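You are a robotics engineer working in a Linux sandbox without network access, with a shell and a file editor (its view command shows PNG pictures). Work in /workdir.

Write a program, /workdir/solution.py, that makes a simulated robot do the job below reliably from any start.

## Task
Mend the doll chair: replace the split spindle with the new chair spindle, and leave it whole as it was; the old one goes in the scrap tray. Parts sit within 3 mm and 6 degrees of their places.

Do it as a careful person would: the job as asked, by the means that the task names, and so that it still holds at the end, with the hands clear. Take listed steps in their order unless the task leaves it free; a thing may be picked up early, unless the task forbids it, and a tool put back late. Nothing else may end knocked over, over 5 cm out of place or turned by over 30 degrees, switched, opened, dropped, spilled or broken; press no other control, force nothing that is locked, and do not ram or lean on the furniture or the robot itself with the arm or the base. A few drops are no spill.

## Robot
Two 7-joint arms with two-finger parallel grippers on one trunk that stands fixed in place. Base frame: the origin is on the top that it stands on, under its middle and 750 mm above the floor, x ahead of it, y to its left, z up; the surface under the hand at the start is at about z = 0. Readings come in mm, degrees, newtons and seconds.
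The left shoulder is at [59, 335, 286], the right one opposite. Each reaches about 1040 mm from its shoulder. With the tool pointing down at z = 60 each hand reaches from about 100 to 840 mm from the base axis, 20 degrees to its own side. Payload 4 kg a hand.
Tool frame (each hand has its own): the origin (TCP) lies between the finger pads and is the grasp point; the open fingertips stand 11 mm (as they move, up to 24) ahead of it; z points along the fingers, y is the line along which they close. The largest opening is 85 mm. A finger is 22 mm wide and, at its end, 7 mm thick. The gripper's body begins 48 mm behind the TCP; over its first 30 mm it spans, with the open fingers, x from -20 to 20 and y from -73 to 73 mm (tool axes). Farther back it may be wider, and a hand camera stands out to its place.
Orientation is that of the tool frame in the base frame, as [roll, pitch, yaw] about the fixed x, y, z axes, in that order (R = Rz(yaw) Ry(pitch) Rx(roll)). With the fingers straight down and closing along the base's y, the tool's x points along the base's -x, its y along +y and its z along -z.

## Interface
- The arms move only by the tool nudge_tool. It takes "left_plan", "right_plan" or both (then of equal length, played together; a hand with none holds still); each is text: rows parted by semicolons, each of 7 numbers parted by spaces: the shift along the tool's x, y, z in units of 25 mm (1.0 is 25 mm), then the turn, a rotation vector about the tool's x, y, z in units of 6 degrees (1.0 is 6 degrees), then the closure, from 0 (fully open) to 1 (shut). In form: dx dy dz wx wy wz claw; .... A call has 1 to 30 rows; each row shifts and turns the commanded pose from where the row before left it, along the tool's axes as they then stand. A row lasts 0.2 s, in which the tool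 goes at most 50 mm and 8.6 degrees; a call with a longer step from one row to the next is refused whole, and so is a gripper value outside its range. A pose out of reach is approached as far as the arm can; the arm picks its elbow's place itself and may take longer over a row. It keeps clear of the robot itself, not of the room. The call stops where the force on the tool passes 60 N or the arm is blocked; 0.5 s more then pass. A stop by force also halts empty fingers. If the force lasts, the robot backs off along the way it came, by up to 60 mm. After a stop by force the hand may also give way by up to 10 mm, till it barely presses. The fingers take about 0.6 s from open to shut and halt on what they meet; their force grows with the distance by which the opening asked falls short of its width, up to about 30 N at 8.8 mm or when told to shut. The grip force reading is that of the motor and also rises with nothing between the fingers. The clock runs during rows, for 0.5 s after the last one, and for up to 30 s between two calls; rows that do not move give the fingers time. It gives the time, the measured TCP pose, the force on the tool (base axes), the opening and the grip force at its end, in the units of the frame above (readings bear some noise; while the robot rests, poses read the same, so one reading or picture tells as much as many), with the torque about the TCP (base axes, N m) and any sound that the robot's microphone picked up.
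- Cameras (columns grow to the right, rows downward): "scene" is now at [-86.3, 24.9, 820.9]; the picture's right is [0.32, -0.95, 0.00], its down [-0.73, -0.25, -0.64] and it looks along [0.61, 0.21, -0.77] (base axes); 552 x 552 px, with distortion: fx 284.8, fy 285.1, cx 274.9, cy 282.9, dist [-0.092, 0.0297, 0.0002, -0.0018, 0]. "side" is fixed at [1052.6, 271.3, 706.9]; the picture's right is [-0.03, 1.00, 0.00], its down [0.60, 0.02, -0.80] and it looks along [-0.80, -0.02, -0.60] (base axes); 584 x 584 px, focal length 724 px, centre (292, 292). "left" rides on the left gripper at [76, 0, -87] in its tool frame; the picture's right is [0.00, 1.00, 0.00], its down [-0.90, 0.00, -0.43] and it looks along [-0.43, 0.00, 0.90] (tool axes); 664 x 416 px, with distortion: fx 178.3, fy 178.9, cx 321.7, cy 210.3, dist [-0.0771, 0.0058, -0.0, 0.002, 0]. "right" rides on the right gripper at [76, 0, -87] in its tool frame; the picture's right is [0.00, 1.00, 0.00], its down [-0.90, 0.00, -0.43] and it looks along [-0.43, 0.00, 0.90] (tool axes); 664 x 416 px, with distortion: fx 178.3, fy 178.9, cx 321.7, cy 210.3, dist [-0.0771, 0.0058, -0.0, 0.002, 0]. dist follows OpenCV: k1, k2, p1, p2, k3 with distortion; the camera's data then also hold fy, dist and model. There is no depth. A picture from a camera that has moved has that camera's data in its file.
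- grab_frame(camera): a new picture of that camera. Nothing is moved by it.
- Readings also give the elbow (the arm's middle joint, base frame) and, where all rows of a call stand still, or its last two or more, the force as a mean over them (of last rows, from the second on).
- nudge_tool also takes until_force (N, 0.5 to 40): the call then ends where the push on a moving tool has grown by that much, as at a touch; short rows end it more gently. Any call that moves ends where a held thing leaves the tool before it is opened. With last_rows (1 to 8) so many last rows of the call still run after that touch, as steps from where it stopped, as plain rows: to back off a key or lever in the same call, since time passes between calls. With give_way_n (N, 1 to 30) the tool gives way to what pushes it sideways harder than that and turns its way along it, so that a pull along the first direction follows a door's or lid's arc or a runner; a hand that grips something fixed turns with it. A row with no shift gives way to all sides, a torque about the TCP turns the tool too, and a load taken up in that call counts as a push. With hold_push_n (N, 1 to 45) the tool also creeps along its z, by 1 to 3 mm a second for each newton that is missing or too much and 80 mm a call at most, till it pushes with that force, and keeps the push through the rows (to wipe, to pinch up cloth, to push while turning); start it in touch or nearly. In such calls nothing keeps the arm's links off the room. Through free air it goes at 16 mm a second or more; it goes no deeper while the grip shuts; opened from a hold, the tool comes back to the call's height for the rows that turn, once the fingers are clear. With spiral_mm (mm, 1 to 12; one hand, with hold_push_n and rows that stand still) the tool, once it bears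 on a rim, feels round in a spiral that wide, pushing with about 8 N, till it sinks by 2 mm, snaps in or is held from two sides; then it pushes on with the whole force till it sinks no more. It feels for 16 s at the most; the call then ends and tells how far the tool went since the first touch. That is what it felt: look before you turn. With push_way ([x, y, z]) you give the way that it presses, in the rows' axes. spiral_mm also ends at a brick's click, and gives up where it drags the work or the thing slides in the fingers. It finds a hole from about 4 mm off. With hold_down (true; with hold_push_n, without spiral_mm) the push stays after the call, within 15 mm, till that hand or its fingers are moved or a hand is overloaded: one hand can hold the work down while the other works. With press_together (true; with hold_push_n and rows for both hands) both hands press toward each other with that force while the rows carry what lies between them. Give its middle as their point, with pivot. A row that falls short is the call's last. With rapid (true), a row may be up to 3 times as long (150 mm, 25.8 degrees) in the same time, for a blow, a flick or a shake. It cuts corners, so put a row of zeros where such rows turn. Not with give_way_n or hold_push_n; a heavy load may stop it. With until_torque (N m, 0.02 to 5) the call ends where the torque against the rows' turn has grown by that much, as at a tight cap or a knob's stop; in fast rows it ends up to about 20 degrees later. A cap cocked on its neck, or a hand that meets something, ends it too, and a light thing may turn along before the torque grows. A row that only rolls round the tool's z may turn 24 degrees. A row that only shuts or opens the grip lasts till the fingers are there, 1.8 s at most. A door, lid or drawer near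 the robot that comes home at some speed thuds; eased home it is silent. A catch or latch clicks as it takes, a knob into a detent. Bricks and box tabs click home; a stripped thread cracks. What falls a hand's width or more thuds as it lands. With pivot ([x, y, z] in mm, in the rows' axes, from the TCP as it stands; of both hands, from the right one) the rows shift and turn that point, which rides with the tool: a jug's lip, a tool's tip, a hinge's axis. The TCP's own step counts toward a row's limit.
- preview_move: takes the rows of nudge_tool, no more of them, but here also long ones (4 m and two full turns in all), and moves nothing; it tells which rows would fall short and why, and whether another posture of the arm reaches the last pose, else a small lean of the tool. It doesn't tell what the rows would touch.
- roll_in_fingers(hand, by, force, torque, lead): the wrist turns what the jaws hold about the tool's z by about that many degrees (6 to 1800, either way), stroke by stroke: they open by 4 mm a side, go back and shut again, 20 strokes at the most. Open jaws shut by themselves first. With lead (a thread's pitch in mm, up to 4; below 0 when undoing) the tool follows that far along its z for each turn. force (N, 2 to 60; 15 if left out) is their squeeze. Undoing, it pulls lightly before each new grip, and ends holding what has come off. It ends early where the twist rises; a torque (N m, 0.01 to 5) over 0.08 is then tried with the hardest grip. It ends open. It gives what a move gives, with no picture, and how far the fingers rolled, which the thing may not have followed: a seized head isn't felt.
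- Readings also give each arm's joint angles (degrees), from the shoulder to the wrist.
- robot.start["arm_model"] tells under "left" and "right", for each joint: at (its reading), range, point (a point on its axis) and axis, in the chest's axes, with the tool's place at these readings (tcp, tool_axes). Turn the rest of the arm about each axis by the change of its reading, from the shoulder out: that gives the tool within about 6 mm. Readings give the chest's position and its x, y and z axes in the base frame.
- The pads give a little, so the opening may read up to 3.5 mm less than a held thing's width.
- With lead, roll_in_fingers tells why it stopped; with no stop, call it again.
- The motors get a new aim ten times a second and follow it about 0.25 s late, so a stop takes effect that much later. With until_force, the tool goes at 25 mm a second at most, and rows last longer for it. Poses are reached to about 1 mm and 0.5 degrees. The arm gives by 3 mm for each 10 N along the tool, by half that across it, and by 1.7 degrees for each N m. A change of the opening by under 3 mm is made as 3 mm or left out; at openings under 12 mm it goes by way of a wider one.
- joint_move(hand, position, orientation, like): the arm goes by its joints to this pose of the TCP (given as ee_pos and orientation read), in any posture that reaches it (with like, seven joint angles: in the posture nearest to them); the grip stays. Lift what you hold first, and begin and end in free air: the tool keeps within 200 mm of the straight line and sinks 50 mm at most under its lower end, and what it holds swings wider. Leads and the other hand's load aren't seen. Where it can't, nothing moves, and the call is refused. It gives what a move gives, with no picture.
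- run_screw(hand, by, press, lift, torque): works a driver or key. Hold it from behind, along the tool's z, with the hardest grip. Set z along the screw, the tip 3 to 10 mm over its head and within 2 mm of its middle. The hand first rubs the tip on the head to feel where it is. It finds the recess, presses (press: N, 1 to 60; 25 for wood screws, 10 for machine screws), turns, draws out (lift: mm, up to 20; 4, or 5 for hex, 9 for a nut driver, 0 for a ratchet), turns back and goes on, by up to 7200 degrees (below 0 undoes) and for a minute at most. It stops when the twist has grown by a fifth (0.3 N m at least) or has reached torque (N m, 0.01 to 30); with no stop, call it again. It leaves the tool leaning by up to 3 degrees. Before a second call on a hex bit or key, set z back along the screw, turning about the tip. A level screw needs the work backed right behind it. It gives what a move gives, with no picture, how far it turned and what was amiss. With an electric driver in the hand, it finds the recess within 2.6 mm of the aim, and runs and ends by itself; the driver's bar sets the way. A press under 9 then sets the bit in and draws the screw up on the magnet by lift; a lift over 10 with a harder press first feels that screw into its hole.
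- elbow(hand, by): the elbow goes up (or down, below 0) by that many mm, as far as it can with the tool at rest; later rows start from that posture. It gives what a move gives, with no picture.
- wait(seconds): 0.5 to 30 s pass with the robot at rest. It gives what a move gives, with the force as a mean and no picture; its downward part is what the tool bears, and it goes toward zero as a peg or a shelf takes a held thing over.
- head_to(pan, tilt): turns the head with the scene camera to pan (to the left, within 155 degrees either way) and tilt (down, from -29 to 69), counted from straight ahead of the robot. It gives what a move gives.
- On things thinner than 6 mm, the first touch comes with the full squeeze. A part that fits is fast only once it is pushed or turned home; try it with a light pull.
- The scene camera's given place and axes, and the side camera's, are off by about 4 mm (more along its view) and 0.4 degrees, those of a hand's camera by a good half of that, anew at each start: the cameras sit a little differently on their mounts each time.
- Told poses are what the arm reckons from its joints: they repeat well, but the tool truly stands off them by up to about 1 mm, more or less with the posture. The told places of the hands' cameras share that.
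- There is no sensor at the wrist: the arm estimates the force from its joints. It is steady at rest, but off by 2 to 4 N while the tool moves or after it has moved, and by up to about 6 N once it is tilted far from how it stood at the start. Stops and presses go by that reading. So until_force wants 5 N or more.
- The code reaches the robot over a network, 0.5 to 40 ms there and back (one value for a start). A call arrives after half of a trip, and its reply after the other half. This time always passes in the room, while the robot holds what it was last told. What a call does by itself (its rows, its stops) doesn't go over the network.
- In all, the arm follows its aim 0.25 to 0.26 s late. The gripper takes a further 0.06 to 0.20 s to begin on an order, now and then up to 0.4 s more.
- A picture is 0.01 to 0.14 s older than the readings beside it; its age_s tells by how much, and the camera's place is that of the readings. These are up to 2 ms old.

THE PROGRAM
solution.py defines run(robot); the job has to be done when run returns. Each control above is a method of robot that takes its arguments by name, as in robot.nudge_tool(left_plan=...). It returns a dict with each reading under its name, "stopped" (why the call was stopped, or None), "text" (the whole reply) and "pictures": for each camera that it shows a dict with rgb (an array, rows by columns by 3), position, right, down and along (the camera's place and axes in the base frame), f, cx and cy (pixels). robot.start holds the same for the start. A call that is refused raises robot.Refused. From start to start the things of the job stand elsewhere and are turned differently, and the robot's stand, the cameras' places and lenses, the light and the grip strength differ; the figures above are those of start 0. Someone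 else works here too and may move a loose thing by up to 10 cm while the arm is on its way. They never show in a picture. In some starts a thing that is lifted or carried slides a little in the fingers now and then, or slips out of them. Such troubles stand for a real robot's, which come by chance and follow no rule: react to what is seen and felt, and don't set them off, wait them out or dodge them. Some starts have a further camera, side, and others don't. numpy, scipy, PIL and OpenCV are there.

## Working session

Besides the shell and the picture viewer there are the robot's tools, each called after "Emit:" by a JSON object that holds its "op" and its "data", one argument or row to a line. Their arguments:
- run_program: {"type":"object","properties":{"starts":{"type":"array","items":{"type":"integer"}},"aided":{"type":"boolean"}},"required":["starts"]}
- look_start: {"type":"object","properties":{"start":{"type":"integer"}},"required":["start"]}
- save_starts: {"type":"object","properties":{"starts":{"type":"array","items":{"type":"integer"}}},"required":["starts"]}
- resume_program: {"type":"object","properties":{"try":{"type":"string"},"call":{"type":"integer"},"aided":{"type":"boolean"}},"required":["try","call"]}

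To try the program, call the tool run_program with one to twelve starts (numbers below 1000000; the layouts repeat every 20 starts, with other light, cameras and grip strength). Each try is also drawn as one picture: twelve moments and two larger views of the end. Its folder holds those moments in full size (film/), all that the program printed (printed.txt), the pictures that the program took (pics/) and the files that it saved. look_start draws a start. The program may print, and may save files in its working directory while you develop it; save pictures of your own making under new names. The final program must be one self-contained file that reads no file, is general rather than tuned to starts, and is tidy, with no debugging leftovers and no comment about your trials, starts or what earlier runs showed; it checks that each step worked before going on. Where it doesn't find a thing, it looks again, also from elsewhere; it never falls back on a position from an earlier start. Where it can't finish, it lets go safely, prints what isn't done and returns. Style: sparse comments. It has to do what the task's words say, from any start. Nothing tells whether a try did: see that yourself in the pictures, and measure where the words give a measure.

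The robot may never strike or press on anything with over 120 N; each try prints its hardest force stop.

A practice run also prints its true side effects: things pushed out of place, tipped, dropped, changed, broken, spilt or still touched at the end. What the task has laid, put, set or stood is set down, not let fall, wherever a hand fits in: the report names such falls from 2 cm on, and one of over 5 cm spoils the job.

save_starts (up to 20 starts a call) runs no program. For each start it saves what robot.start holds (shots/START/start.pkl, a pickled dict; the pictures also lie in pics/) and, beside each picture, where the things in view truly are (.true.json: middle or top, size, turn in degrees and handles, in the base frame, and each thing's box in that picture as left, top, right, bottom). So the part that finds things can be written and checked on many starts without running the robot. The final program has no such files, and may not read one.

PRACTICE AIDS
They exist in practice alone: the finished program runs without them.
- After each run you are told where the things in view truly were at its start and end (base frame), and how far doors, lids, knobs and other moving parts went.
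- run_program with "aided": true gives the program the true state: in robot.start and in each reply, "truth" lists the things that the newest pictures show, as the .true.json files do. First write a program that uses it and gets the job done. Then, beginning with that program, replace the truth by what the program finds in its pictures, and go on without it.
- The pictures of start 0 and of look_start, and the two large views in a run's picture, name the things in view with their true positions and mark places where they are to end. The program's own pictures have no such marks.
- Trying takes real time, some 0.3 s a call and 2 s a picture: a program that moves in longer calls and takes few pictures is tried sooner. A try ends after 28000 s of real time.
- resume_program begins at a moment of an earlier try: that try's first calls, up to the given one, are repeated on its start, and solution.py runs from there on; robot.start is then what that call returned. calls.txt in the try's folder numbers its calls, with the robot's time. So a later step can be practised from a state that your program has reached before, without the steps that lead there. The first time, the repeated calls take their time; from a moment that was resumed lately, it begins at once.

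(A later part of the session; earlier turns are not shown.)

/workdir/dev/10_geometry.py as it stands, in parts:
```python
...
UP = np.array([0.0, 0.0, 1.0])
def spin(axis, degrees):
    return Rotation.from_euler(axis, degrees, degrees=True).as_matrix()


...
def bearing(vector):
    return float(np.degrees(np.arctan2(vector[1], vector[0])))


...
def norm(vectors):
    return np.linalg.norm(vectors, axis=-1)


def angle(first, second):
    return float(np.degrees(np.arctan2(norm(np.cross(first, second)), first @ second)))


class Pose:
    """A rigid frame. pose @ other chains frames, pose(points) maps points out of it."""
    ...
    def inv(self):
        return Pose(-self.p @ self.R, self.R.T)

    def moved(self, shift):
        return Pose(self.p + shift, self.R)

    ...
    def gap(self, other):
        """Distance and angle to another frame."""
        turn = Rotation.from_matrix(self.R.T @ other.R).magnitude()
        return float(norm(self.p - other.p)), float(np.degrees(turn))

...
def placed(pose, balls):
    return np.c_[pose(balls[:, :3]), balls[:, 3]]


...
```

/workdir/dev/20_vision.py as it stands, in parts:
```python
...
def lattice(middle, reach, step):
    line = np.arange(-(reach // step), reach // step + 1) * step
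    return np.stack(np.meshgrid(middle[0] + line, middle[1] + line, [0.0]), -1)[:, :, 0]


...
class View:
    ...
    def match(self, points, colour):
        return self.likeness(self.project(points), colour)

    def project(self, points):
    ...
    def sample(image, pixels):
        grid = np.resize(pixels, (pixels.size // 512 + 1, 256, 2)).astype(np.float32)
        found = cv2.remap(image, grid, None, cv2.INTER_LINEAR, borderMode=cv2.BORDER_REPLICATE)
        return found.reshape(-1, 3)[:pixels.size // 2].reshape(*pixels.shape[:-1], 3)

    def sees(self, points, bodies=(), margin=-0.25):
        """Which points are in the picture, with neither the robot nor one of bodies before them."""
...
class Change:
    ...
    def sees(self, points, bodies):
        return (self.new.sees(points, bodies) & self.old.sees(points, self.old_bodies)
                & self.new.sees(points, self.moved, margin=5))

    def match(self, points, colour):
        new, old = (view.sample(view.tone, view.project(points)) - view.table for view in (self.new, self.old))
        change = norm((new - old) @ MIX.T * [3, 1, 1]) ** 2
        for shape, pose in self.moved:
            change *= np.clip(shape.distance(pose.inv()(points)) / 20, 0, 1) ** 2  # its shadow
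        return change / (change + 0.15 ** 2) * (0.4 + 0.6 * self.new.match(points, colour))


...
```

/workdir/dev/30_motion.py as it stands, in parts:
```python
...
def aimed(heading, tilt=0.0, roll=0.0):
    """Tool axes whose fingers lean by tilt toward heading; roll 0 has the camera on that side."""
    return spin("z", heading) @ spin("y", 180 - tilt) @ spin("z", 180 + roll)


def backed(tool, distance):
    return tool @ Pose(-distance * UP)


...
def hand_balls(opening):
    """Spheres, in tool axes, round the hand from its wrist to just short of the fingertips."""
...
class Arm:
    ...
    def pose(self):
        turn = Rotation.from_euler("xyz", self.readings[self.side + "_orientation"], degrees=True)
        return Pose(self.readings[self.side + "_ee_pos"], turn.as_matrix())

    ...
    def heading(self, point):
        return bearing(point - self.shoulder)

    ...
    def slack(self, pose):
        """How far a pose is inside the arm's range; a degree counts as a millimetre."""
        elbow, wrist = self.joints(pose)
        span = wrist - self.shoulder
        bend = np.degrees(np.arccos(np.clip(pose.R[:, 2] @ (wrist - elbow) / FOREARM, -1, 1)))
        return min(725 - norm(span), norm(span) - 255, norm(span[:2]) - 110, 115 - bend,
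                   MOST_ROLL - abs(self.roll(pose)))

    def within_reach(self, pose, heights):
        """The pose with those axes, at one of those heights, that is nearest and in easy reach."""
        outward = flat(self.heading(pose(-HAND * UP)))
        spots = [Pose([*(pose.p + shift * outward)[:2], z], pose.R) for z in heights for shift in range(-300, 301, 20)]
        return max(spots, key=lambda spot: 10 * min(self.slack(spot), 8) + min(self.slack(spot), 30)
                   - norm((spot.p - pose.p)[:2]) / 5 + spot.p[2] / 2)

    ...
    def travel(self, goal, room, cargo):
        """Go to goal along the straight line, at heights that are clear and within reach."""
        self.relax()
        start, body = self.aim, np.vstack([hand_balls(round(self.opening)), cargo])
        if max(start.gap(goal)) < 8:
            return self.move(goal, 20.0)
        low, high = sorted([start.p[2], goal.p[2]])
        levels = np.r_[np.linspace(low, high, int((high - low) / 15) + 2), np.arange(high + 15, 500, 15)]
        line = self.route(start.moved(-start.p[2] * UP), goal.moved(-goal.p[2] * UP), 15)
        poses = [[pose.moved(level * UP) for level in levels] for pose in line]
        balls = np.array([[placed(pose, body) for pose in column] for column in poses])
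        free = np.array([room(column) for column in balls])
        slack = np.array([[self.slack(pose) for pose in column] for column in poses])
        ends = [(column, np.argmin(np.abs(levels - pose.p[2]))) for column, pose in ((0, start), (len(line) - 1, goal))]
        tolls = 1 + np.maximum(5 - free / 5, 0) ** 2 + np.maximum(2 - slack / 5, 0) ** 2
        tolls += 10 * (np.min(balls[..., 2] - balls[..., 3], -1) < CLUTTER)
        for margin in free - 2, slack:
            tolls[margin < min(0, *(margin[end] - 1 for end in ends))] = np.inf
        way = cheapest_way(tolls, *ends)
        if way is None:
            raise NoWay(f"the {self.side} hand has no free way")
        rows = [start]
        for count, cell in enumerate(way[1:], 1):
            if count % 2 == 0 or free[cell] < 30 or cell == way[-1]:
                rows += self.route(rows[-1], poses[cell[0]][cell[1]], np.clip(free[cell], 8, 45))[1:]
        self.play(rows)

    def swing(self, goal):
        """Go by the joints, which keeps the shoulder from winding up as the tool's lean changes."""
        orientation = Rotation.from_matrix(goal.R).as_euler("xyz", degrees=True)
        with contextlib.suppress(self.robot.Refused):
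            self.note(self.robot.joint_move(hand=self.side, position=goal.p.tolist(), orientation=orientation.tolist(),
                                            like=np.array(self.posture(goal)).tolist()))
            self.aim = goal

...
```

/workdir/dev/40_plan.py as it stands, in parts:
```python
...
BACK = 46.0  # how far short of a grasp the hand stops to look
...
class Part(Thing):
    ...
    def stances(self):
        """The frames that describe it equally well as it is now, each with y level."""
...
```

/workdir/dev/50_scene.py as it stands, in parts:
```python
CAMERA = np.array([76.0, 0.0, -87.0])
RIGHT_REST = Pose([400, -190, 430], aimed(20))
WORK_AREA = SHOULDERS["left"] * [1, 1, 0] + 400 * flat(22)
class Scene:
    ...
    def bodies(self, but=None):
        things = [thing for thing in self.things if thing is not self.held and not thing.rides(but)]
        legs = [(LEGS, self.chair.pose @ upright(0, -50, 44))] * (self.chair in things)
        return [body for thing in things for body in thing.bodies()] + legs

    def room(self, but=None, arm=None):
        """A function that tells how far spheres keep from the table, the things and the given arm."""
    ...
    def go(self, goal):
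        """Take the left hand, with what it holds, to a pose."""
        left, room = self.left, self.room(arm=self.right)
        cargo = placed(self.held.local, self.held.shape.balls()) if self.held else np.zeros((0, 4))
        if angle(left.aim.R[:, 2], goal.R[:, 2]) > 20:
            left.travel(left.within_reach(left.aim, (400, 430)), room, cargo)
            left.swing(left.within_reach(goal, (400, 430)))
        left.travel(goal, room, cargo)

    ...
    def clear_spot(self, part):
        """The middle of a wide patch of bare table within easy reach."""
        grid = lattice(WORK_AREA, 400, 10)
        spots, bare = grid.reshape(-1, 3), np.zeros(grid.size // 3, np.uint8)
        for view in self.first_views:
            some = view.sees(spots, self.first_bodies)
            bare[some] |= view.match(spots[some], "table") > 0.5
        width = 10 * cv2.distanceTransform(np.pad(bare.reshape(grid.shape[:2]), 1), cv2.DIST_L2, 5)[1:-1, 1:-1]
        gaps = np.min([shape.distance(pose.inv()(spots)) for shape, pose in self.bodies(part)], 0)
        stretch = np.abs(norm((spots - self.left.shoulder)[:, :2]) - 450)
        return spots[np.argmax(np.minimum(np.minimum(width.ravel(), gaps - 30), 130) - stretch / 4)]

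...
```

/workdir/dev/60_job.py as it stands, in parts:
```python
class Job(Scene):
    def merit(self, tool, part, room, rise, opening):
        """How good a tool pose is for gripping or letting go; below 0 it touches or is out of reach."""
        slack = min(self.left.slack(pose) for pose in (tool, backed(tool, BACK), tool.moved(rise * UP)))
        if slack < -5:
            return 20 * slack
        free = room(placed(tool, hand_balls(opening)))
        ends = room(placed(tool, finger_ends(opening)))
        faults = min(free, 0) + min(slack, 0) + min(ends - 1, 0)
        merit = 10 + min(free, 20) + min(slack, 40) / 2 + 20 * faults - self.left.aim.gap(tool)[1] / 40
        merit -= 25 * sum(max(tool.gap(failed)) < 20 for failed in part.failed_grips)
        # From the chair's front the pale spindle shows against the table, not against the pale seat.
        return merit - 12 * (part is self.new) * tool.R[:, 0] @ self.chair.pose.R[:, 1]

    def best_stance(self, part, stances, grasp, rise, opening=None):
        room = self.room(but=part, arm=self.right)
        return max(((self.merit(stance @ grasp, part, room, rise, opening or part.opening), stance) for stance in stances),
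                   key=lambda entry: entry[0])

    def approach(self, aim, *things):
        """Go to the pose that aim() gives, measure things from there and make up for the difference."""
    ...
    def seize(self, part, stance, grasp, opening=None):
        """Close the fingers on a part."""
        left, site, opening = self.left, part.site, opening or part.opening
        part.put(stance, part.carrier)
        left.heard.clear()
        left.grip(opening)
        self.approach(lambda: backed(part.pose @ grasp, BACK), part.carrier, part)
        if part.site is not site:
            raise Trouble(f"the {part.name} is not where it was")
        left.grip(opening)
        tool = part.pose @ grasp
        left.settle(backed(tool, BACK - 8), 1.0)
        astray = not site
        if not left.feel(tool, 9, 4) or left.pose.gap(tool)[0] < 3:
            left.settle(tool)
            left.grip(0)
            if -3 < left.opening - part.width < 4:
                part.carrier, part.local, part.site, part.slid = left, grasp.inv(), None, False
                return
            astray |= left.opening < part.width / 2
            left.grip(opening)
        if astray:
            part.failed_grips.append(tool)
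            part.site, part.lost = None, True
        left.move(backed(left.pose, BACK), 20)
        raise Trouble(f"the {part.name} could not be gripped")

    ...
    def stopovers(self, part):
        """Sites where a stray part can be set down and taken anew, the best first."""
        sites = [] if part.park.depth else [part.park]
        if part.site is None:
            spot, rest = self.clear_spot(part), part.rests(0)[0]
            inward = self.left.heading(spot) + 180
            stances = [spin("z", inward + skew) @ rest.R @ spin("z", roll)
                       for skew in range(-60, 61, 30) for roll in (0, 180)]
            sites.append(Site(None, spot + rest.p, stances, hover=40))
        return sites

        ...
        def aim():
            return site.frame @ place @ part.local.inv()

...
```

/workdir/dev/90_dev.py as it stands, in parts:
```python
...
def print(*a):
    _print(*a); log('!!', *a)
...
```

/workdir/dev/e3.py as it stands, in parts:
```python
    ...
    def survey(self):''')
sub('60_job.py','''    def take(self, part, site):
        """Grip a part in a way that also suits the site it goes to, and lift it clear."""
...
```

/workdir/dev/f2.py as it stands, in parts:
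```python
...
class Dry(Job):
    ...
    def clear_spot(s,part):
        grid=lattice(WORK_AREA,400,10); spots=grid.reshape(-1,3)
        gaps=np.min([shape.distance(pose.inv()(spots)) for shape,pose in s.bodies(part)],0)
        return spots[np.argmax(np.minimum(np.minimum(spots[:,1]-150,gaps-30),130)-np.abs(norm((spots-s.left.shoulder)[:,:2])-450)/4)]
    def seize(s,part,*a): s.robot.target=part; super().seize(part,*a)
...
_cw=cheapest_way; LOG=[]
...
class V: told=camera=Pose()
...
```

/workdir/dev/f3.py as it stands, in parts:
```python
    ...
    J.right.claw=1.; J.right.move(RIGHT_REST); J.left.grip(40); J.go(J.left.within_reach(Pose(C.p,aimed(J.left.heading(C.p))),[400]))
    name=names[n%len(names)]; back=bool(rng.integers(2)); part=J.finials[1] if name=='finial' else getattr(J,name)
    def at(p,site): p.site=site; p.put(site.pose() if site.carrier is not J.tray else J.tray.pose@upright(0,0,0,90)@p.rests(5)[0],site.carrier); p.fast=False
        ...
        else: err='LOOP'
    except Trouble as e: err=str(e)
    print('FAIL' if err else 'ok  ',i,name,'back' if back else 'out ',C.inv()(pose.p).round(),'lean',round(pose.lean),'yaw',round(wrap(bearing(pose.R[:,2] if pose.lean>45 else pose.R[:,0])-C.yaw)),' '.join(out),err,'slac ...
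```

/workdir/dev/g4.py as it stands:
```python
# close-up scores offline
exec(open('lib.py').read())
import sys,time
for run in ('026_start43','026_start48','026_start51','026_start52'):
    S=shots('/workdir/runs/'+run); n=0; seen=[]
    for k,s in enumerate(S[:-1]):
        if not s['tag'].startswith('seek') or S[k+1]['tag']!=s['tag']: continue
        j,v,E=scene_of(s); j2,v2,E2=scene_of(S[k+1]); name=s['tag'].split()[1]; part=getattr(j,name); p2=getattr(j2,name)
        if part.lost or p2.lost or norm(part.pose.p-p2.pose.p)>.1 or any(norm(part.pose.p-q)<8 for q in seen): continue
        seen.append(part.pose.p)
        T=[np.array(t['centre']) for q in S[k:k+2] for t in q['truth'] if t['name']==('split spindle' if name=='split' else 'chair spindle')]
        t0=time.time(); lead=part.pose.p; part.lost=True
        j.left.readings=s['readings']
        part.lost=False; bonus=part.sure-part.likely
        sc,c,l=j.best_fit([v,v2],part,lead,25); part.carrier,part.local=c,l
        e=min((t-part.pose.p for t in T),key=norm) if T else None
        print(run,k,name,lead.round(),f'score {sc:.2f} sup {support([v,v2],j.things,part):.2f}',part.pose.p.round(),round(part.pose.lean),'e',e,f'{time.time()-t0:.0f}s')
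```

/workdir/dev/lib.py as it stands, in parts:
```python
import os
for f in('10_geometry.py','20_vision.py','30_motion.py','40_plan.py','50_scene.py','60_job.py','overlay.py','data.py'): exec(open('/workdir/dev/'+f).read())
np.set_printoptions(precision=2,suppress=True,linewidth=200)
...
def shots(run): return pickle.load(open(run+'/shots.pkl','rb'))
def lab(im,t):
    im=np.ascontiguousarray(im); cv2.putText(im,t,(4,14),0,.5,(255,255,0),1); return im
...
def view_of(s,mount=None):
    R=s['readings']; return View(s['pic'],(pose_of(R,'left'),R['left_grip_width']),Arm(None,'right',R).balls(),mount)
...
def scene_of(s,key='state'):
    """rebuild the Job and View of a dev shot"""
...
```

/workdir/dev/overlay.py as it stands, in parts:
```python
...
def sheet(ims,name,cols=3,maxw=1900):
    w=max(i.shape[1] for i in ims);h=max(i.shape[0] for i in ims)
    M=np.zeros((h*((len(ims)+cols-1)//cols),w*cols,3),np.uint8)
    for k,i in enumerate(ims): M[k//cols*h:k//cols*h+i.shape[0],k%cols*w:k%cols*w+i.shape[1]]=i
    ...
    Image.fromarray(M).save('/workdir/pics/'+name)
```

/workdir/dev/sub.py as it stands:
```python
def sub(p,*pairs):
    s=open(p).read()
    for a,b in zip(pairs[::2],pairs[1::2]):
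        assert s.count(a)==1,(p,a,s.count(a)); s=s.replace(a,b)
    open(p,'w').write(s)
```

```bash
cd /workdir/dev; python3 - <<'EOF'
from sub import sub
sub('f3.py',"part=J.finials[1] if","part=J.finials[0] if","except Trouble as e: err=str(e)","""except Trouble as e:
        err=str(e)
        if os.environ.get('DBG'):
            import traceback; traceback.print_exc(); print(C.inv()(J.left.aim.p),J.left.aim.lean,'slack',J.left.slack(J.left.aim),'free',[round(float(J.room()(placed(J.left.aim.moved(z*UP),hand_balls(36)))),1) for z in range(0,150,15)],[round(J.left.slack(J.left.aim.moved(z*UP))) for z in range(0,300,30)])
            for g,f in part.grasps[:4]: print(f,J.best_stance(part,part.stances(),g,part.rise)[0],J.best_stance(part,map(goal.pose,goal.stances),g,26)[0])
            print(part.pose.p,J.left.heading(part.pose.p),bearing(part.pose.R[:,2]),C.p,C.yaw)""")
EOF
export OMP_NUM_THREADS=1; DBG=1 python3 f3.py 1 25 2>&1 | grep -v "^ok" | grep -v "\^\^" | cut -c1-200
```

```text
Traceback (most recent call last):
  File "/workdir/dev/f3.py", line 32, in <module>
    J.step(*m); out.append(f'{J.left.aim.lean:.0f}'+('' if J.held else 'L' if not part.site.carrier else 'P' if part.site is part.park and goal is not part.park else '.'))
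  File "<string>", line 296, in step
  File "<string>", line 107, in take
  File "<string>", line 34, in seize
  File "<string>", line 46, in seize
  File "<string>", line 32, in approach
  File "<string>", line 43, in go
  File "<string>", line 77, in go
  File "<string>", line 234, in travel
x.NoWay: the left hand has no free way
[-125.28 -195.32  430.  ] 44.99999999999998 slack 16.76570162338585 free [252.6, 263.5, 274.7, 286.3, 298.2, 310.4, 322.8, 335.3, 348.1, 361.1] [17, 13, 8, 3, -5, -25, -46, -68, -90, -112]
0 -500.0 45.43859157317084
0 -499.99999999999886 45.43859157317084
40 5.800706135637911 46.02190766243494
40 -0.7426656814255801 29.530727911612
[551.17  19.23   7.  ] -32.68395000122752 -145.08441701144773 [496.53 199.15   0.  ] 28.0
FAIL 9 new back [ -36. -185.    7.] lean 90 yaw -173  the left hand has no free way slack 14 0s
Traceback (most recent call last):
  File "/workdir/dev/f3.py", line 32, in <module>
    J.step(*m); out.append(f'{J.left.aim.lean:.0f}'+('' if J.held else 'L' if not part.site.carrier else 'P' if part.site is part.park and goal is not part.park else '.'))
  File "<string>", line 296, in step
  File "<string>", line 106, in take
  File "<string>", line 100, in choose_grasp
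x.Unreachable: the finial lies where it can't be taken
[-16.62  11.12 400.  ] 1.1459043537857372e-10 slack 9.10762616499099 free [150.1, 164.9, 179.7, 194.5, 209.4, 224.3, 239.1, 254.0, 269.0, 283.9] [9, 1, -14, -29, -50, -71, -93, -115, -138, -161]
0 -7667.117350358749 40.05900336346737
0 -7667.117350358749 40.05900336346737
50 -6473.512982395341 46.87322485591203
50 -6473.512982395341 45.98775460869342
[766.84 417.65  10.5 ] 6.659860394189402 -10.224571159120323 [622.9  426.57   0.  ] 43.0
FAIL 7 finial out  [  99. -105.   11.] lean 90 yaw -53  the finial lies where it can't be taken slack 99 0s
<string>:43: UserWarning: Gimbal lock detected. Setting third angle to zero since it is not possible to uniquely determine all angles.
<string>:245: UserWarning: Gimbal lock detected. Setting third angle to zero since it is not possible to uniquely determine all angles.
<string>:179: UserWarning: Gimbal lock detected. Setting third angle to zero since it is not possible to uniquely determine all angles.
```

```bash
cd /workdir/dev; python3 - <<'EOF'
from sub import sub
sub('60_job.py','''        if slack < -5:
            return 20 * slack
''','''        if slack < -5 or angle(tool.R[:, 2], -UP) > 60:
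            return -np.inf
''')
EOF
export OMP_NUM_THREADS=1; (timeout 500 python3 f3.py 2 200 > o0.txt 2>&1 &  timeout 500 python3 f3.py 3 200 > o1.txt 2>&1; wait); cat o0.txt o1.txt | awk '{c[$3" "$1]++} END{for(k in c)print k,c[k]}' | sort; cat o0.txt o1.txt | grep -v "^ok" | sort -k3,3 | sed 's/ lies where it/ /; s/slack.*//; s/the left hand has//; s/  */ /g' | cut -c6-100
```

```text
finial FAIL 31
finial ok 69
new FAIL 12
new ok 88
rail FAIL 15
rail ok 85
split FAIL 10
split ok 90
0 finial out [ -5. -23. 114.] lean 90 yaw 49 45 45L 45 no free way 
0 finial out [ 22. -86. 114.] lean 90 yaw 8 no free way 
1 finial back [ 65. -166. 10.] lean 90 yaw 137 0 0L 45 45P no free way 
1 finial back [-117. 100. 10.] lean 90 yaw 140 45 45P no free way 
1 finial back [-36. -30. 114.] lean 90 yaw 10 25 no free way 
11 finial back [17. 64. 10.] lean 90 yaw -148 25 25L the finial can't be taken 
11 finial out [ 53. -98. 113.] lean 90 yaw 41 0 0L the finial can't be taken 
11 finial out [-23. -30. 113.] lean 90 yaw -31 45 no free way 
13 finial back [ 3. -137. 10.] lean 90 yaw -129 the finial can't be taken 
13 finial back [ 11. -56. 113.] lean 90 yaw 50 45 45L 45 no free way 
13 finial back [-90. 110. 10.] lean 90 yaw -134 20 20L the finial can't be taken 
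14 finial out [-31. -22. 113.] lean 90 yaw 154 45 45L 45 no free way 
15 finial back [ 65. 121. 10.] lean 90 yaw -144 0 0L the finial can't be taken 
16 finial back [ 93. -48. 10.] lean 90 yaw 151 the finial can't be taken 
16 finial out [ -1. -41. 113.] lean 90 yaw -39 45 no free way 
16 finial out [ 43. -39. 113.] lean 90 yaw 155 25 25L 45 no free way 
19 finial out [ -62. -146. 11.] lean 90 yaw -162 25 25L 45 no free way 
19 finial out [-101. 131. 10.] lean 90 yaw -88 the finial can't be taken 
3 finial out [ 44. 126. 10.] lean 90 yaw -115 20 20L 45 no free way 
3 finial out [-49. 65. 10.] lean 90 yaw 160 25 25L 45 no free way 
4 finial back [ 3. -113. 114.] lean 90 yaw -64 25 25L the finial can't be taken 
4 finial out [ 96. -31. 11.] lean 90 yaw 60 the finial can't be taken 
5 finial back [ 55. -104. 113.] lean 90 yaw 34 0 0L the finial can't be taken 
5 finial back [ 71. -20. 113.] lean 90 yaw 162 25 25L 45 no free way 
5 finial out [ 19. -76. 113.] lean 90 yaw -92 0 0L the finial can't be taken 
5 finial out [140. -57. 10.] lean 90 yaw -72 0 0L the finial can't be taken 
7 finial back [127. 30. 10.] lean 90 yaw -165 no free way 
7 finial out [ 59. -40. 114.] lean 90 yaw -100 20 no free way 
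8 finial back [-61. 69. 10.] lean 90 yaw -87 no free way 
9 finial back [ -47. -196. 10.] lean 90 yaw 163 0 0L the finial can't be taken 
9 finial out [ 94. -146. 10.] lean 90 yaw 62 20 20L 45 no free way 
0 new out [-61. -36. 110.] lean 90 yaw 17 45 no free way 
11 new out [ 43. -140. 7.] lean 90 yaw 169 the new spindle can't be taken 
13 new back [ -82. -177. 7.] lean 90 yaw 178 no free way 
19 new out [ 33. -195. 7.] lean 90 yaw -146 no free way 
2 new back [-78. 63. 7.] lean 90 yaw -8 45 45L the new spindle can't be taken 
2 new out [-121. 77. 7.] lean 90 yaw 119 0 0L the new spindle can't be taken 
2 new out [-163. 2. 7.] lean 90 yaw -80 0 0L the new spindle can't be taken 
2 new out [-188. -48. 7.] lean 90 yaw 4 0 0L the new spindle can't be taken 
2 new out [68. 97. 7.] lean 90 yaw -22 0 0L the new spindle can't be taken 
3 new back [-145. 8. 7.] lean 90 yaw 35 0 no free way 
8 new back [ 6. -153. 7.] lean 90 yaw 179 the new spindle can't be taken 
8 new back [ 8. 42. 7.] lean 90 yaw -3 the new spindle can't be taken 
1 rail out [ 46. -38. 116.] lean 0 yaw 0 the crest rail can't be taken 
14 rail back [-32. -27. 116.] lean 0 yaw 8 the crest rail can't be taken 
15 rail back [ 40. -166. 13.] lean 0 yaw 1 the crest rail can't be taken 
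15 rail out [-40. 33. 13.] lean 0 yaw -2 the crest rail can't be taken 
16 rail back [-19. -39. 116.] lean 0 yaw 23 45 no free way 
16 rail back [169. -62. 13.] lean 0 yaw -5 0 no free way 
16 rail back [31. 68. 13.] lean 0 yaw 10 the crest rail can't be taken 
16 rail out [ 7. 42. 13.] lean 0 yaw -9 the crest rail can't be taken 
19 rail out [-28. -35. 116.] lean 0 yaw -5 the crest rail can't be taken 
2 rail out [76. 82. 13.] lean 0 yaw -17 45 no free way 
4 rail back [-12. -28. 116.] lean 0 yaw 3 the crest rail can't be taken 
4 rail back [-50. -23. 116.] lean 0 yaw 0 the crest rail can't be taken 
4 rail out [-43. 39. 13.] lean 0 yaw 14 the crest rail can't be taken 
7 rail out [-10. -31. 116.] lean 0 yaw -1 the crest rail can't be taken 
7 rail out [150. 28. 13.] lean 0 yaw -12 0 no free way 
0 split back [ 73. -199. 7.] lean 90 yaw 106 0 no free way 
0 split back [ -5. -23. 110.] lean 90 yaw 0 the split spindle can't be taken 
0 split out [ 12. -144. 7.] lean 90 yaw -167 the split spindle can't be taken 
11 split back [ 43. -49. 110.] lean 90 yaw -38 the split spindle can't be taken 
11 split out [138. -35. 7.] lean 90 yaw -51 0 no free way 
17 split back [ 58. -21. 110.] lean 90 yaw 3 35 no free way 
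17 split back [-95. -88. 7.] lean 90 yaw -82 the split spindle can't be taken 
17 split out [ 14. -19. 110.] lean 90 yaw 172 the split spindle can't be taken 
2 split out [-117. -62. 7.] lean 90 yaw -85 the split spindle can't be taken 
3 split back [ 9. -141. 7.] lean 90 yaw 3 the split spindle can't be taken 
```

```bash
cd /workdir/dev; python3 - <<'EOF'
from sub import sub
sub('60_job.py','''            inward = self.left.heading(spot) + 180
            stances = [spin("z", inward + skew) @ rest.R @ spin("z", roll)
                       for skew in range(-60, 61, 30) for roll in (0, 180)]''','''            stances = [spin("z", self.left.heading(spot) + yaw) @ rest.R @ spin("z", roll)
                       for yaw in (90, 120, -120, -90) for roll in (0, 180)]''')
s=open('f3.py').read(); a=s.index("        if os.environ"); b=s.index("    print('FAIL'")
s=s[:a]+'''        if isinstance(e,NoWay):
            tb=e.__traceback__
            while tb.tb_next: last=tb.tb_next; tb=tb.tb_next
            L=tb.tb_frame.f_locals; need=[]
            for ds,df in [(0,99),(99,0),(3,0),(6,0),(10,0),(20,0),(40,0)]:
                t=np.ones(L['free'].shape)
                for m,d in (L['free']-2,df),(L['slack'],ds): t[m<min(0,*(m[e_]-1 for e_ in L['ends']))-d]=np.inf
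                need.append(int(_cw(t,*L['ends']) is not None))
            err=f"noway {need} from z{L['start'].p[2]:.0f} lean {L['start'].lean:.0f} to z{L['goal'].p[2]:.0f} slack {[round(L['slack'][x]) for x in L['ends']]} free {[round(L['free'][x]) for x in L['ends']]} d{L['start'].gap(L['goal'])[0]:.0f}/{L['start'].gap(L['goal'])[1]:.0f}"
'''+s[b:]
open('f3.py','w').write(s)
EOF
export OMP_NUM_THREADS=1; (timeout 500 python3 f3.py 2 200 > o0.txt 2>&1 &  timeout 500 python3 f3.py 3 200 > o1.txt 2>&1; wait); cat o0.txt o1.txt | awk '{c[$3" "$1]++} END{for(k in c)print k,c[k]}' | sort; cat o0.txt o1.txt | grep -v "^ok" | grep "noway\|L " | sort -k3,3 | sed 's/ lies where it/ /; s/slack [-0-9]* [0-9]*s//; s/the left hand has//; s/  */ /g' | cut -c6-170
```

```text
finial FAIL 11
finial ok 89
new FAIL 13
new ok 87
rail FAIL 15
rail ok 85
split FAIL 10
split ok 90
0 finial out [ 22. -86. 114.] lean 90 yaw 8 noway [1, 1, 1, 1, 1, 1, 1] from z400 lean 45 to z161 slack [8, 4] free [170, 11] d353/0 
1 finial back [ 65. -166. 10.] lean 90 yaw 137 0 0L 45 45P noway [1, 0, 0, 0, 0, 0, 0] from z162 lean 45 to z430 slack [41, 11] free [35, 17] d268/0 
1 finial back [-117. 100. 10.] lean 90 yaw 140 45 45P noway [1, 0, 0, 0, 0, 0, 0] from z162 lean 45 to z430 slack [41, 11] free [35, 17] d268/0 
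1 finial back [-36. -30. 114.] lean 90 yaw 10 25 noway [1, 1, 1, 1, 1, 1, 1] from z182 lean 25 to z400 slack [5, 4] free [31, 220] d371/0 
13 finial back [ 3. -137. 10.] lean 90 yaw -129 the finial can't be taken 
16 finial back [ 93. -48. 10.] lean 90 yaw 151 the finial can't be taken 
19 finial out [-101. 131. 10.] lean 90 yaw -88 the finial can't be taken 
4 finial out [ 96. -31. 11.] lean 90 yaw 60 the finial can't be taken 
7 finial back [127. 30. 10.] lean 90 yaw -165 noway [1, 0, 0, 0, 0, 0, 0] from z400 lean 0 to z72 slack [9, 44] free [153, 4] d359/48 
7 finial out [ 59. -40. 114.] lean 90 yaw -100 20 noway [1, 1, 0, 1, 1, 1, 1] from z184 lean 20 to z68 slack [-4, 48] free [30, 40] d736/26 
8 finial back [-61. 69. 10.] lean 90 yaw -87 noway [1, 0, 0, 0, 0, 0, 0] from z400 lean 0 to z72 slack [22, 14] free [155, 3] d341/141 
0 new out [-61. -36. 110.] lean 90 yaw 17 45 noway [1, 0, 0, 0, 0, 0, 0] from z172 lean 45 to z430 slack [29, 8] free [15, 69] d285/0 
11 new out [ 43. -140. 7.] lean 90 yaw 169 the new spindle can't be taken 
13 new back [ -82. -177. 7.] lean 90 yaw 178 noway [1, 0, 0, 0, 0, 0, 0] from z430 lean 45 to z59 slack [11, 48] free [6, 42] d371/0 
19 new out [ 33. -195. 7.] lean 90 yaw -146 noway [1, 0, 0, 0, 0, 0, 0] from z430 lean 45 to z59 slack [20, 55] free [6, 17] d371/0 
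2 new back [-78. 63. 7.] lean 90 yaw -8 45 45L the new spindle can't be taken 
2 new out [-121. 77. 7.] lean 90 yaw 119 0 0L the new spindle can't be taken 
2 new out [-163. 2. 7.] lean 90 yaw -80 0 0L the new spindle can't be taken 
2 new out [-188. -48. 7.] lean 90 yaw 4 0 0L the new spindle can't be taken 
2 new out [68. 97. 7.] lean 90 yaw -22 0 0L the new spindle can't be taken 
3 new back [-145. 8. 7.] lean 90 yaw 35 0 noway [0, 1, 0, 0, 0, 0, 1] from z83 lean 0 to z66 slack [6, 35] free [21, 40] d515/10 
8 new back [ 6. -153. 7.] lean 90 yaw 179 the new spindle can't be taken 
8 new back [ 8. 42. 7.] lean 90 yaw -3 the new spindle can't be taken 
9 new back [-69. 45. 7.] lean 90 yaw -10 25 noway [0, 1, 0, 0, 0, 0, 1] from z80 lean 25 to z68 slack [17, 44] free [11, 40] d678/19 
1 rail out [ 46. -38. 116.] lean 0 yaw 0 the crest rail can't be taken 
14 rail back [-32. -27. 116.] lean 0 yaw 8 the crest rail can't be taken 
15 rail back [ 40. -166. 13.] lean 0 yaw 1 the crest rail can't be taken 
15 rail out [-40. 33. 13.] lean 0 yaw -2 the crest rail can't be taken 
16 rail back [-19. -39. 116.] lean 0 yaw 23 45 noway [0, 1, 0, 0, 0, 0, 0] from z174 lean 45 to z69 slack [34, 51] free [6, 38] d682/5 
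16 rail back [169. -62. 13.] lean 0 yaw -5 0 noway [1, 1, 1, 1, 1, 1, 1] from z87 lean 0 to z306 slack [7, 29] free [5, 30] d283/5 
16 rail back [31. 68. 13.] lean 0 yaw 10 the crest rail can't be taken 
16 rail out [ 7. 42. 13.] lean 0 yaw -9 the crest rail can't be taken 
19 rail out [-28. -35. 116.] lean 0 yaw -5 the crest rail can't be taken 
2 rail out [76. 82. 13.] lean 0 yaw -17 45 noway [1, 1, 1, 1, 1, 1, 1] from z71 lean 45 to z162 slack [19, 21] free [41, 18] d205/17 
4 rail back [-12. -28. 116.] lean 0 yaw 3 the crest rail can't be taken 
4 rail back [-50. -23. 116.] lean 0 yaw 0 the crest rail can't be taken 
4 rail out [-43. 39. 13.] lean 0 yaw 14 the crest rail can't be taken 
7 rail out [-10. -31. 116.] lean 0 yaw -1 the crest rail can't be taken 
7 rail out [150. 28. 13.] lean 0 yaw -12 0 noway [1, 1, 0, 0, 1, 1, 1] from z87 lean 0 to z305 slack [27, 18] free [8, 82] d297/12 
0 split back [ 73. -199. 7.] lean 90 yaw 106 0 noway [1, 1, 1, 1, 1, 1, 1] from z82 lean 0 to z139 slack [3, 77] free [15, 72] d344/49 
0 split back [ -5. -23. 110.] lean 90 yaw 0 the split spindle can't be taken 
0 split out [ 12. -144. 7.] lean 90 yaw -167 the split spindle can't be taken 
11 split back [ 43. -49. 110.] lean 90 yaw -38 the split spindle can't be taken 
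11 split out [138. -35. 7.] lean 90 yaw -51 0 noway [1, 1, 0, 0, 1, 1, 1] from z82 lean 0 to z142 slack [13, 79] free [16, 77] d421/16 
17 split back [ 58. -21. 110.] lean 90 yaw 3 35 noway [1, 1, 0, 0, 1, 1, 1] from z169 lean 35 to z400 slack [4, 4] free [5, 198] d379/0 
17 split back [-95. -88. 7.] lean 90 yaw -82 the split spindle can't be taken 
17 split out [ 14. -19. 110.] lean 90 yaw 172 the split spindle can't be taken 
2 split out [-117. -62. 7.] lean 90 yaw -85 the split spindle can't be taken 
3 split back [ 9. -141. 7.] lean 90 yaw 3 the split spindle can't be taken 
```

```bash
cd /workdir/dev; python3 - <<'EOF'
from sub import sub
sub('30_motion.py','for margin in free - 2, slack:','for margin in free - 2, slack + 6:')
sub('50_scene.py','''        if angle(left.aim.R[:, 2], goal.R[:, 2]) > 20:
            left.travel(left.within_reach(left.aim, (400, 430)), room, cargo)
            left.swing(left.within_reach(goal, (400, 430)))
''','''        if angle(left.aim.R[:, 2], goal.R[:, 2]) < 20:
            with contextlib.suppress(NoWay):
                return left.travel(goal, room, cargo)
        left.travel(left.within_reach(left.aim, (400, 430)), room, cargo)
        left.swing(left.within_reach(goal, (400, 430)))
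''','''        stretch = np.abs(norm((spots - self.left.shoulder)[:, :2]) - 450)
        return spots[np.argmax(np.minimum(np.minimum(width.ravel(), gaps - 30), 130) - stretch / 4)]''',
'''        effort = np.abs(norm((spots - self.left.shoulder)[:, :2]) - 450) / 4 + norm(spots - part.pose.p) / 15
        return spots[np.argmax(np.minimum(np.minimum(width.ravel(), gaps - 30), 130) - effort)]''',
'RIGHT_REST = Pose([400, -190, 430], aimed(20))','RIGHT_REST = Pose([400, -190, 430], aimed(20))')
sub('f2.py',"-450)/4)]","-450)/4-norm(spots-part.pose.p)/15)]")
sub('60_job.py','''        self.approach(lambda: backed(part.pose @ grasp, BACK), part.carrier, part)
''','''        try:
            self.approach(lambda: backed(part.pose @ grasp, BACK), part.carrier, part)
        except NoWay:
            part.failed_grips.append(stance @ grasp)
            raise
''')
EOF
cat > g8.py <<'EOF'
# clear spot offline
exec(open('lib.py').read())
import sys
ims=[]
for run in sorted(glob.glob('/workdir/runs/029_*'))+sorted(glob.glob('/workdir/runs/024_*')):
    S=shots(run); k=next(k for k,s in enumerate(S) if s['tag']!='survey'); j,v,E=scene_of(S[k]); V=[]
    for s in S[:k]:
        v=view_of(s,j.mount); v.table=s['table']; V.append(v)
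    j.first_views,j.first_bodies=V,j.bodies(); spot=j.clear_spot(j.rail)
    grid=lattice(WORK_AREA,400,2.5); sp=grid.reshape(-1,3); im=np.zeros((len(sp),3)); bare=np.zeros(len(sp),bool)
    for v in V[::-1]:
        some=v.sees(sp); im[some]=v.sample(v.rgb,v.project(sp[some]))-12
        some=v.sees(sp,j.first_bodies); bare[some]|=v.match(sp[some],'table')>.5
    im[~bare]=im[~bare]*[.6,.6,1]; im[np.abs(norm(sp-spot)-80)<2]=(255,0,0)
    ims.append(lab(im.reshape(*grid.shape).astype(np.uint8).transpose(1,0,2)[::-1,::-1],run[-2:]+str(spot[:2].round())))
sheet(ims,'d2.png',5)
EOF
export OMP_NUM_THREADS=1; (timeout 500 python3 f3.py 2 200 > o0.txt 2>&1 &  python3 g8.py; wait); cat o0.txt | awk '{c[$3" "$1]++} END{for(k in c)print k,c[k]}' | sort
```

```text
finial FAIL 2
finial ok 48
new FAIL 3
new ok 47
rail FAIL 7
rail ok 43
split FAIL 4
split ok 46
```

View /workdir/pics/d2.png

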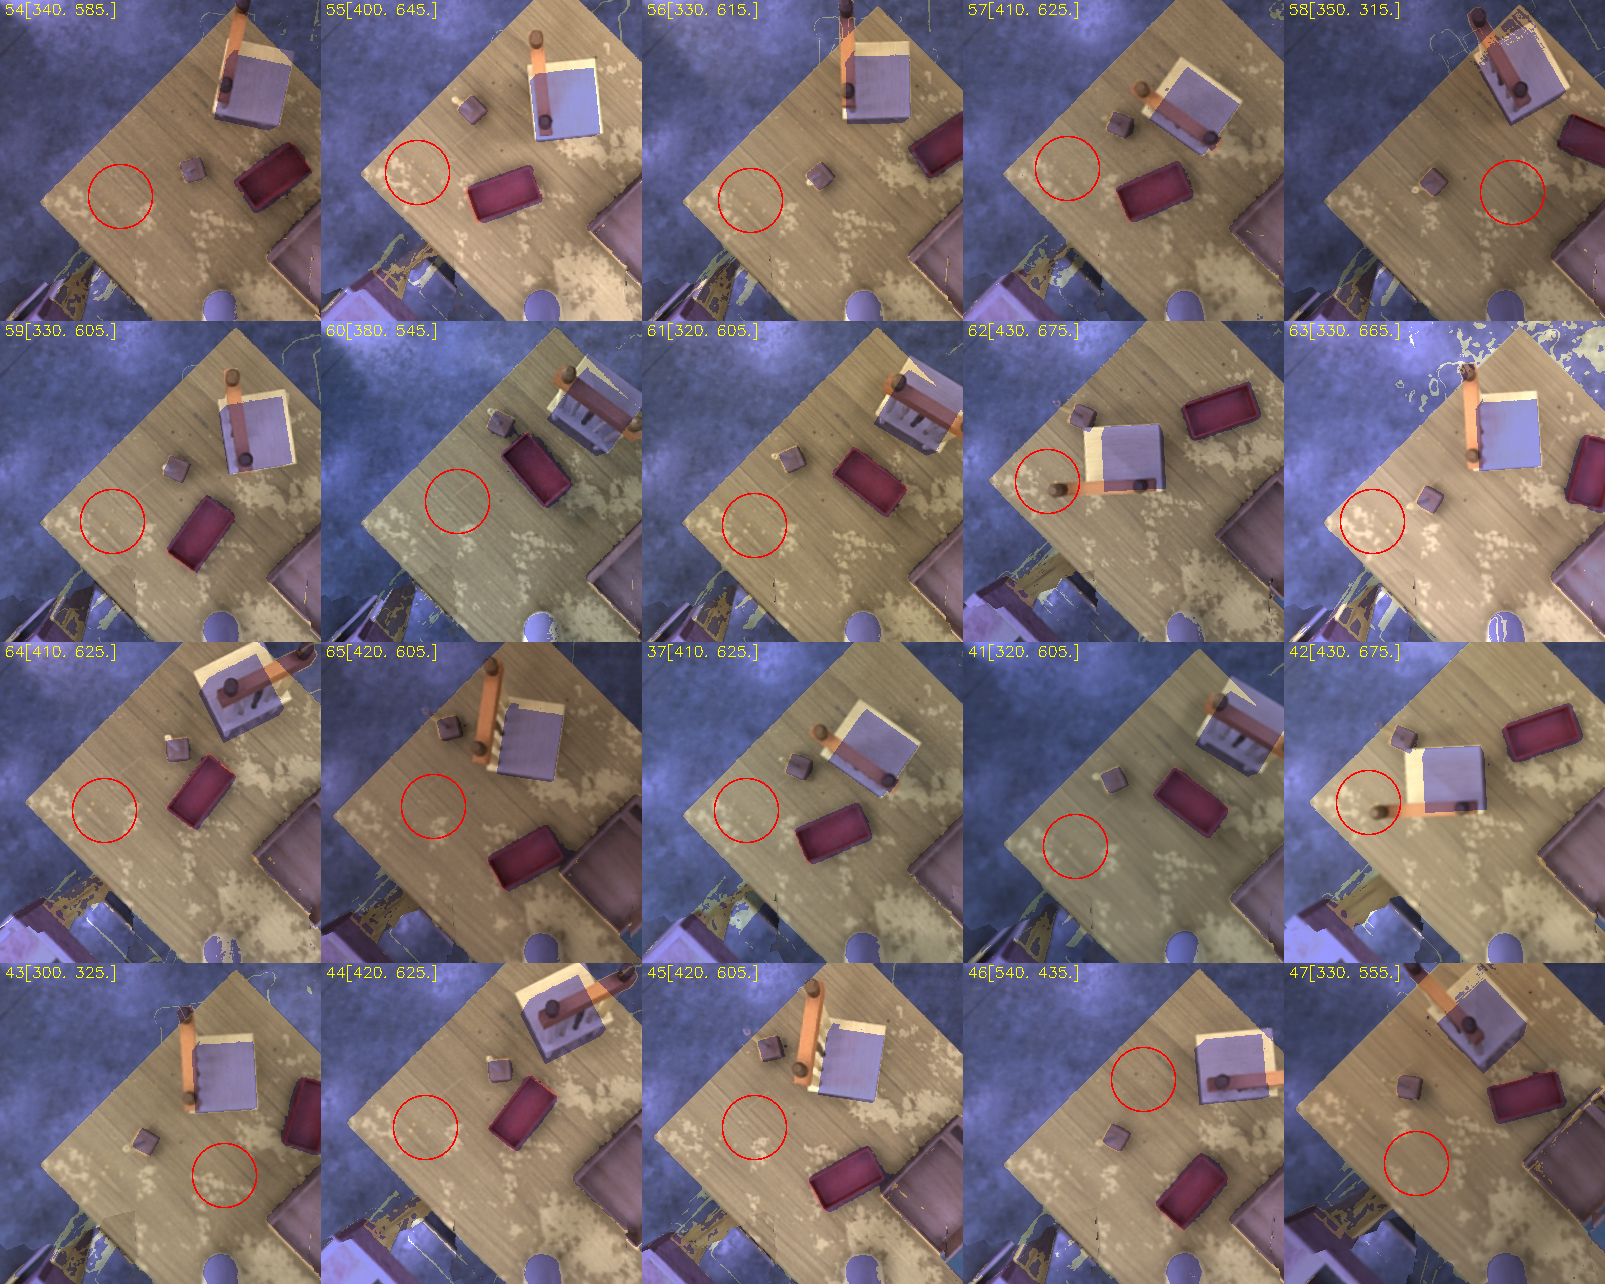

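```bash
cd /workdir/dev; sed -i "s/^for run in ('026_start43','026_start48','026_start51','026_start52'):/for run in sys.argv[1:]:/" g4.py; export OMP_NUM_THREADS=1; (timeout 560 python3 g4.py 028_start43 028_start53 026_start43 026_start52 > o0.txt 2>&1 &  timeout 560 python3 g4.py 026_start51 028_start48 028_start51 026_start48 > o1.txt 2>&1; wait); cat o0.txt o1.txt | cut -c1-160
```

```text
028_start43 24 split [288. 171.   7.] score 0.15 sup 0.15 [299. 180.   6.] 89 e [ 0.28 -0.03  0.73] 6s
028_start43 26 split [562. 303. 110.] score 0.15 sup 0.15 [564. 298. 137.] 66 e [-265.27 -117.97 -130.32] 11s
028_start43 28 split [507. 301. 131.] score 0.15 sup 0.15 [518. 295. 136.] 66 e [-219.29 -115.42 -128.85] 11s
028_start43 33 split [340. 178.   7.] score 0.09 sup 0.09 [333. 182.   8.] 90 e [-34.02  -1.58  -0.93] 5s
028_start43 37 split [534. 383. 154.] score 0.05 sup 0.05 [544. 382. 153.] 8 e [-245.18 -201.68 -146.13] 9s
028_start43 50 split [328. 195.  28.] score 0.12 sup 0.12 [317. 185.  23.] 66 e [-17.56  -4.84 -16.49] 5s
028_start43 68 split [262. 166.   7.] score 0.16 sup 0.16 [264. 158.   6.] 90 e [35.15 22.39  1.34] 8s
028_start43 72 split [312. 165.   7.] score 0.18 sup 0.18 [318. 172.   8.] 90 e [-18.96   7.79  -0.93] 6s
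028_start43 74 split [354.  90.   7.] score 0.13 sup 0.13 [357.  92.   9.] 89 e [-58.35  88.36  -2.46] 7s
028_start43 76 split [555. 305. 131.] score 0.16 sup 0.16 [539. 301. 120.] 78 e [-240.31 -121.07 -112.76] 11s
028_start43 97 split [512. 300. 119.] score 0.09 sup 0.09 [513. 295. 118.] 77 e [-214.22 -115.25 -111.1 ] 8s
028_start43 112 split [522. 303. 131.] score 0.11 sup 0.11 [524. 304. 124.] 68 e [-225.36 -123.7  -117.12] 8s
028_start43 114 split [355.  52.  28.] score 0.07 sup 0.07 [356.  58.  27.] 66 e [-57.37 121.84 -20.44] 5s
028_start53 24 split [312. 206.   7.] score 0.07 sup 0.07 [316. 210.   7.] 90 e [14.41  8.34 17.2 ] 5s
028_start53 26 split [622. 257. 131.] score 0.14 sup 0.14 [635. 258. 115.] 77 e [-305.42  -40.    -91.43] 11s
028_start53 28 split [359. 207.  33.] score 0.08 sup 0.08 [345. 183.  31.] 66 e [-15.3   35.06  -6.64] 8s
026_start43 24 split [441. 126.  12.] score 0.35 sup 0.35 [441. 128.  12.] 90 e [ 0.42  0.37 -0.02] 8s
026_start43 28 new [534. 383. 154.] score 0.26 sup 0.26 [508. 398. 109.] 89 e [ -4.39 -17.45  45.3 ] 10s
026_start43 32 new [448. 447.   7.] score 0.60 sup 0.60 [421. 467.  17.] 77 e [-0.21  0.45 -0.23] 9s
026_start43 34 new [456. 141.  12.] score 0.02 sup 0.02 [470. 142.  12.] 90 e [ 33.64 238.51 142.17] 6s
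026_start43 39 new [530. 313. 110.] score 0.11 sup 0.11 [516. 318. 110.] 90 e [-12.4   63.21  44.37] 8s
026_start52 24 split [159. 572.   7.] score 0.07 sup 0.07 [144. 568.   7.] 90 e [ 191.08 -230.7     4.91] 7s
026_start52 26 split [176. 607.   7.] score 0.07 sup 0.07 [172. 628.   8.] 90 e [ 163.23 -290.52    4.39] 7s
026_start52 28 split [144. 542.   7.] score 0.06 sup 0.06 [142. 553.   7.] 90 e [ 193.18 -216.46    5.21] 6s
026_start52 30 split [346. 336.  12.] score 0.29 sup 0.29 [334. 337.  12.] 90 e [0.72 0.3  0.09] 8s
026_start52 35 split [319. 339.  12.] score 0.29 sup 0.29 [336. 338.  13.] 90 e [-0.55 -0.59 -0.72] 8s
026_start52 37 split [295. 495. 110.] score 0.00 sup 0.05 [295. 495. 110.] 90 e [  39.86 -158.3   -98.  ] 7s
026_start52 56 split [171. 597.   7.] score 0.06 sup 0.06 [181. 588.   7.] 90 e [ 153.77 -251.14    5.39] 6s
026_start52 77 new [ 26. 545.  71.] score 0.04 sup 0.04 [ 24. 537.  70.] 8 e [134.81 115.46 -63.33] 4s
026_start52 81 new [143. 661.   7.] score 0.57 sup 0.57 [158. 652.   8.] 90 e [ 0.61 -0.34 -0.99] 8s
026_start51 24 split [272. 379.   7.] score 0.22 sup 0.22 [291. 372.  30.] 67 e [-27.54   7.99 -23.34] 9s
026_start51 29 split [257. 401.   7.] score 0.18 sup 0.18 [255. 389.   7.] 90 e [ 7.65 -8.9   0.17] 5s
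026_start51 31 split [294. 349.   7.] score 0.15 sup 0.15 [299. 375.  13.] 78 e [-35.55   4.97  -6.17] 7s
026_start51 46 split [264. 386.   7.] score 0.24 sup 0.24 [263. 379.   5.] 90 e [0.27 0.88 1.74] 8s
026_start51 48 split [287. 364.   7.] score 0.18 sup 0.18 [294. 363.   7.] 89 e [-30.75  17.1   -0.38] 9s
026_start51 50 split [242. 409.   7.] score 0.17 sup 0.17 [247. 395.   6.] 90 e [ 16.4  -15.48   1.47] 6s
028_start48 26 new [624. 483.  71.] score 0.03 sup 0.03 [626. 492.  70.] 8 e [-115.48 -118.8    46.74] 7s
028_start48 28 new [460. 406. 154.] score 0.25 sup 0.25 [456. 434. 109.] 90 e [19.49 -2.16 44.77] 8s
028_start48 32 new [525. 400. 110.] score 0.36 sup 0.36 [511. 373. 118.] 78 e [ 0.29 -0.03 -0.75] 10s
028_start48 34 new [472. 395. 131.] score 0.09 sup 0.09 [484. 386. 128.] 66 e [ 26.51 -12.74 -10.91] 9s
028_start48 39 new [520. 350. 131.] score 0.46 sup 0.46 [511. 373. 116.] 78 e [0.28 0.17 1.42] 10s
028_start51 28 new [664. 426.  71.] score 0.09 sup 0.09 [627. 435.  21.] 67 e [-66.56 -77.99 -13.64] 7s
028_start51 32 new [562. 357.   7.] score 0.67 sup 0.67 [560. 356.   6.] 90 e [0.04 0.58 1.29] 10s
026_start48 24 split [567. 129.  12.] score 0.38 sup 0.38 [569. 131.  11.] 90 e [-0.12  0.42  1.1 ] 9s
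026_start48 28 new [624. 483.  71.] score 0.03 sup 0.03 [629. 488.  71.] 8 e [-104.99  125.77  -63.58] 6s
026_start48 30 new [459. 407. 154.] score 0.30 sup 0.30 [460. 437. 110.] 90 e [14.4  -4.75 44.38] 12s
026_start48 33 new [450. 405. 153.] score 0.33 sup 0.33 [462. 435. 109.] 90 e [12.11 -3.32 44.9 ] 12s
```

```bash
cd /workdir/dev; cat > g9.py <<'EOF'
exec(open('lib.py').read())
import sys
ims=[]
for a in sys.argv[1:]:
    run,ks=a.split(':'); S=shots('/workdir/runs/'+run)
    for k in map(int,ks.split(',')):
        j,v,E=scene_of(S[k]); T=[t for t in S[k]['truth'] if t['name']=='split spindle']
        if not T: continue
        c=v.project(np.array(T[0]['centre'],float)).astype(int); im=np.pad(S[k]['pic']['rgb'],((70,70),(70,70),(0,0)))[c[1]:c[1]+140,c[0]:c[0]+140]
        ims.append(lab(cv2.resize(im,None,fx=2.8,fy=2.8,interpolation=cv2.INTER_CUBIC),run[-2:]+f':{k} {T[0].get("tilt")} z{T[0]["centre"][2]}'))
sheet(ims,'d2.png',4)
EOF
python3 g9.py 028_start43:24,25,68,69 028_start53:24,25 026_start51:24,25,46,47 026_start52:30,31
```

```text
(no output)
```

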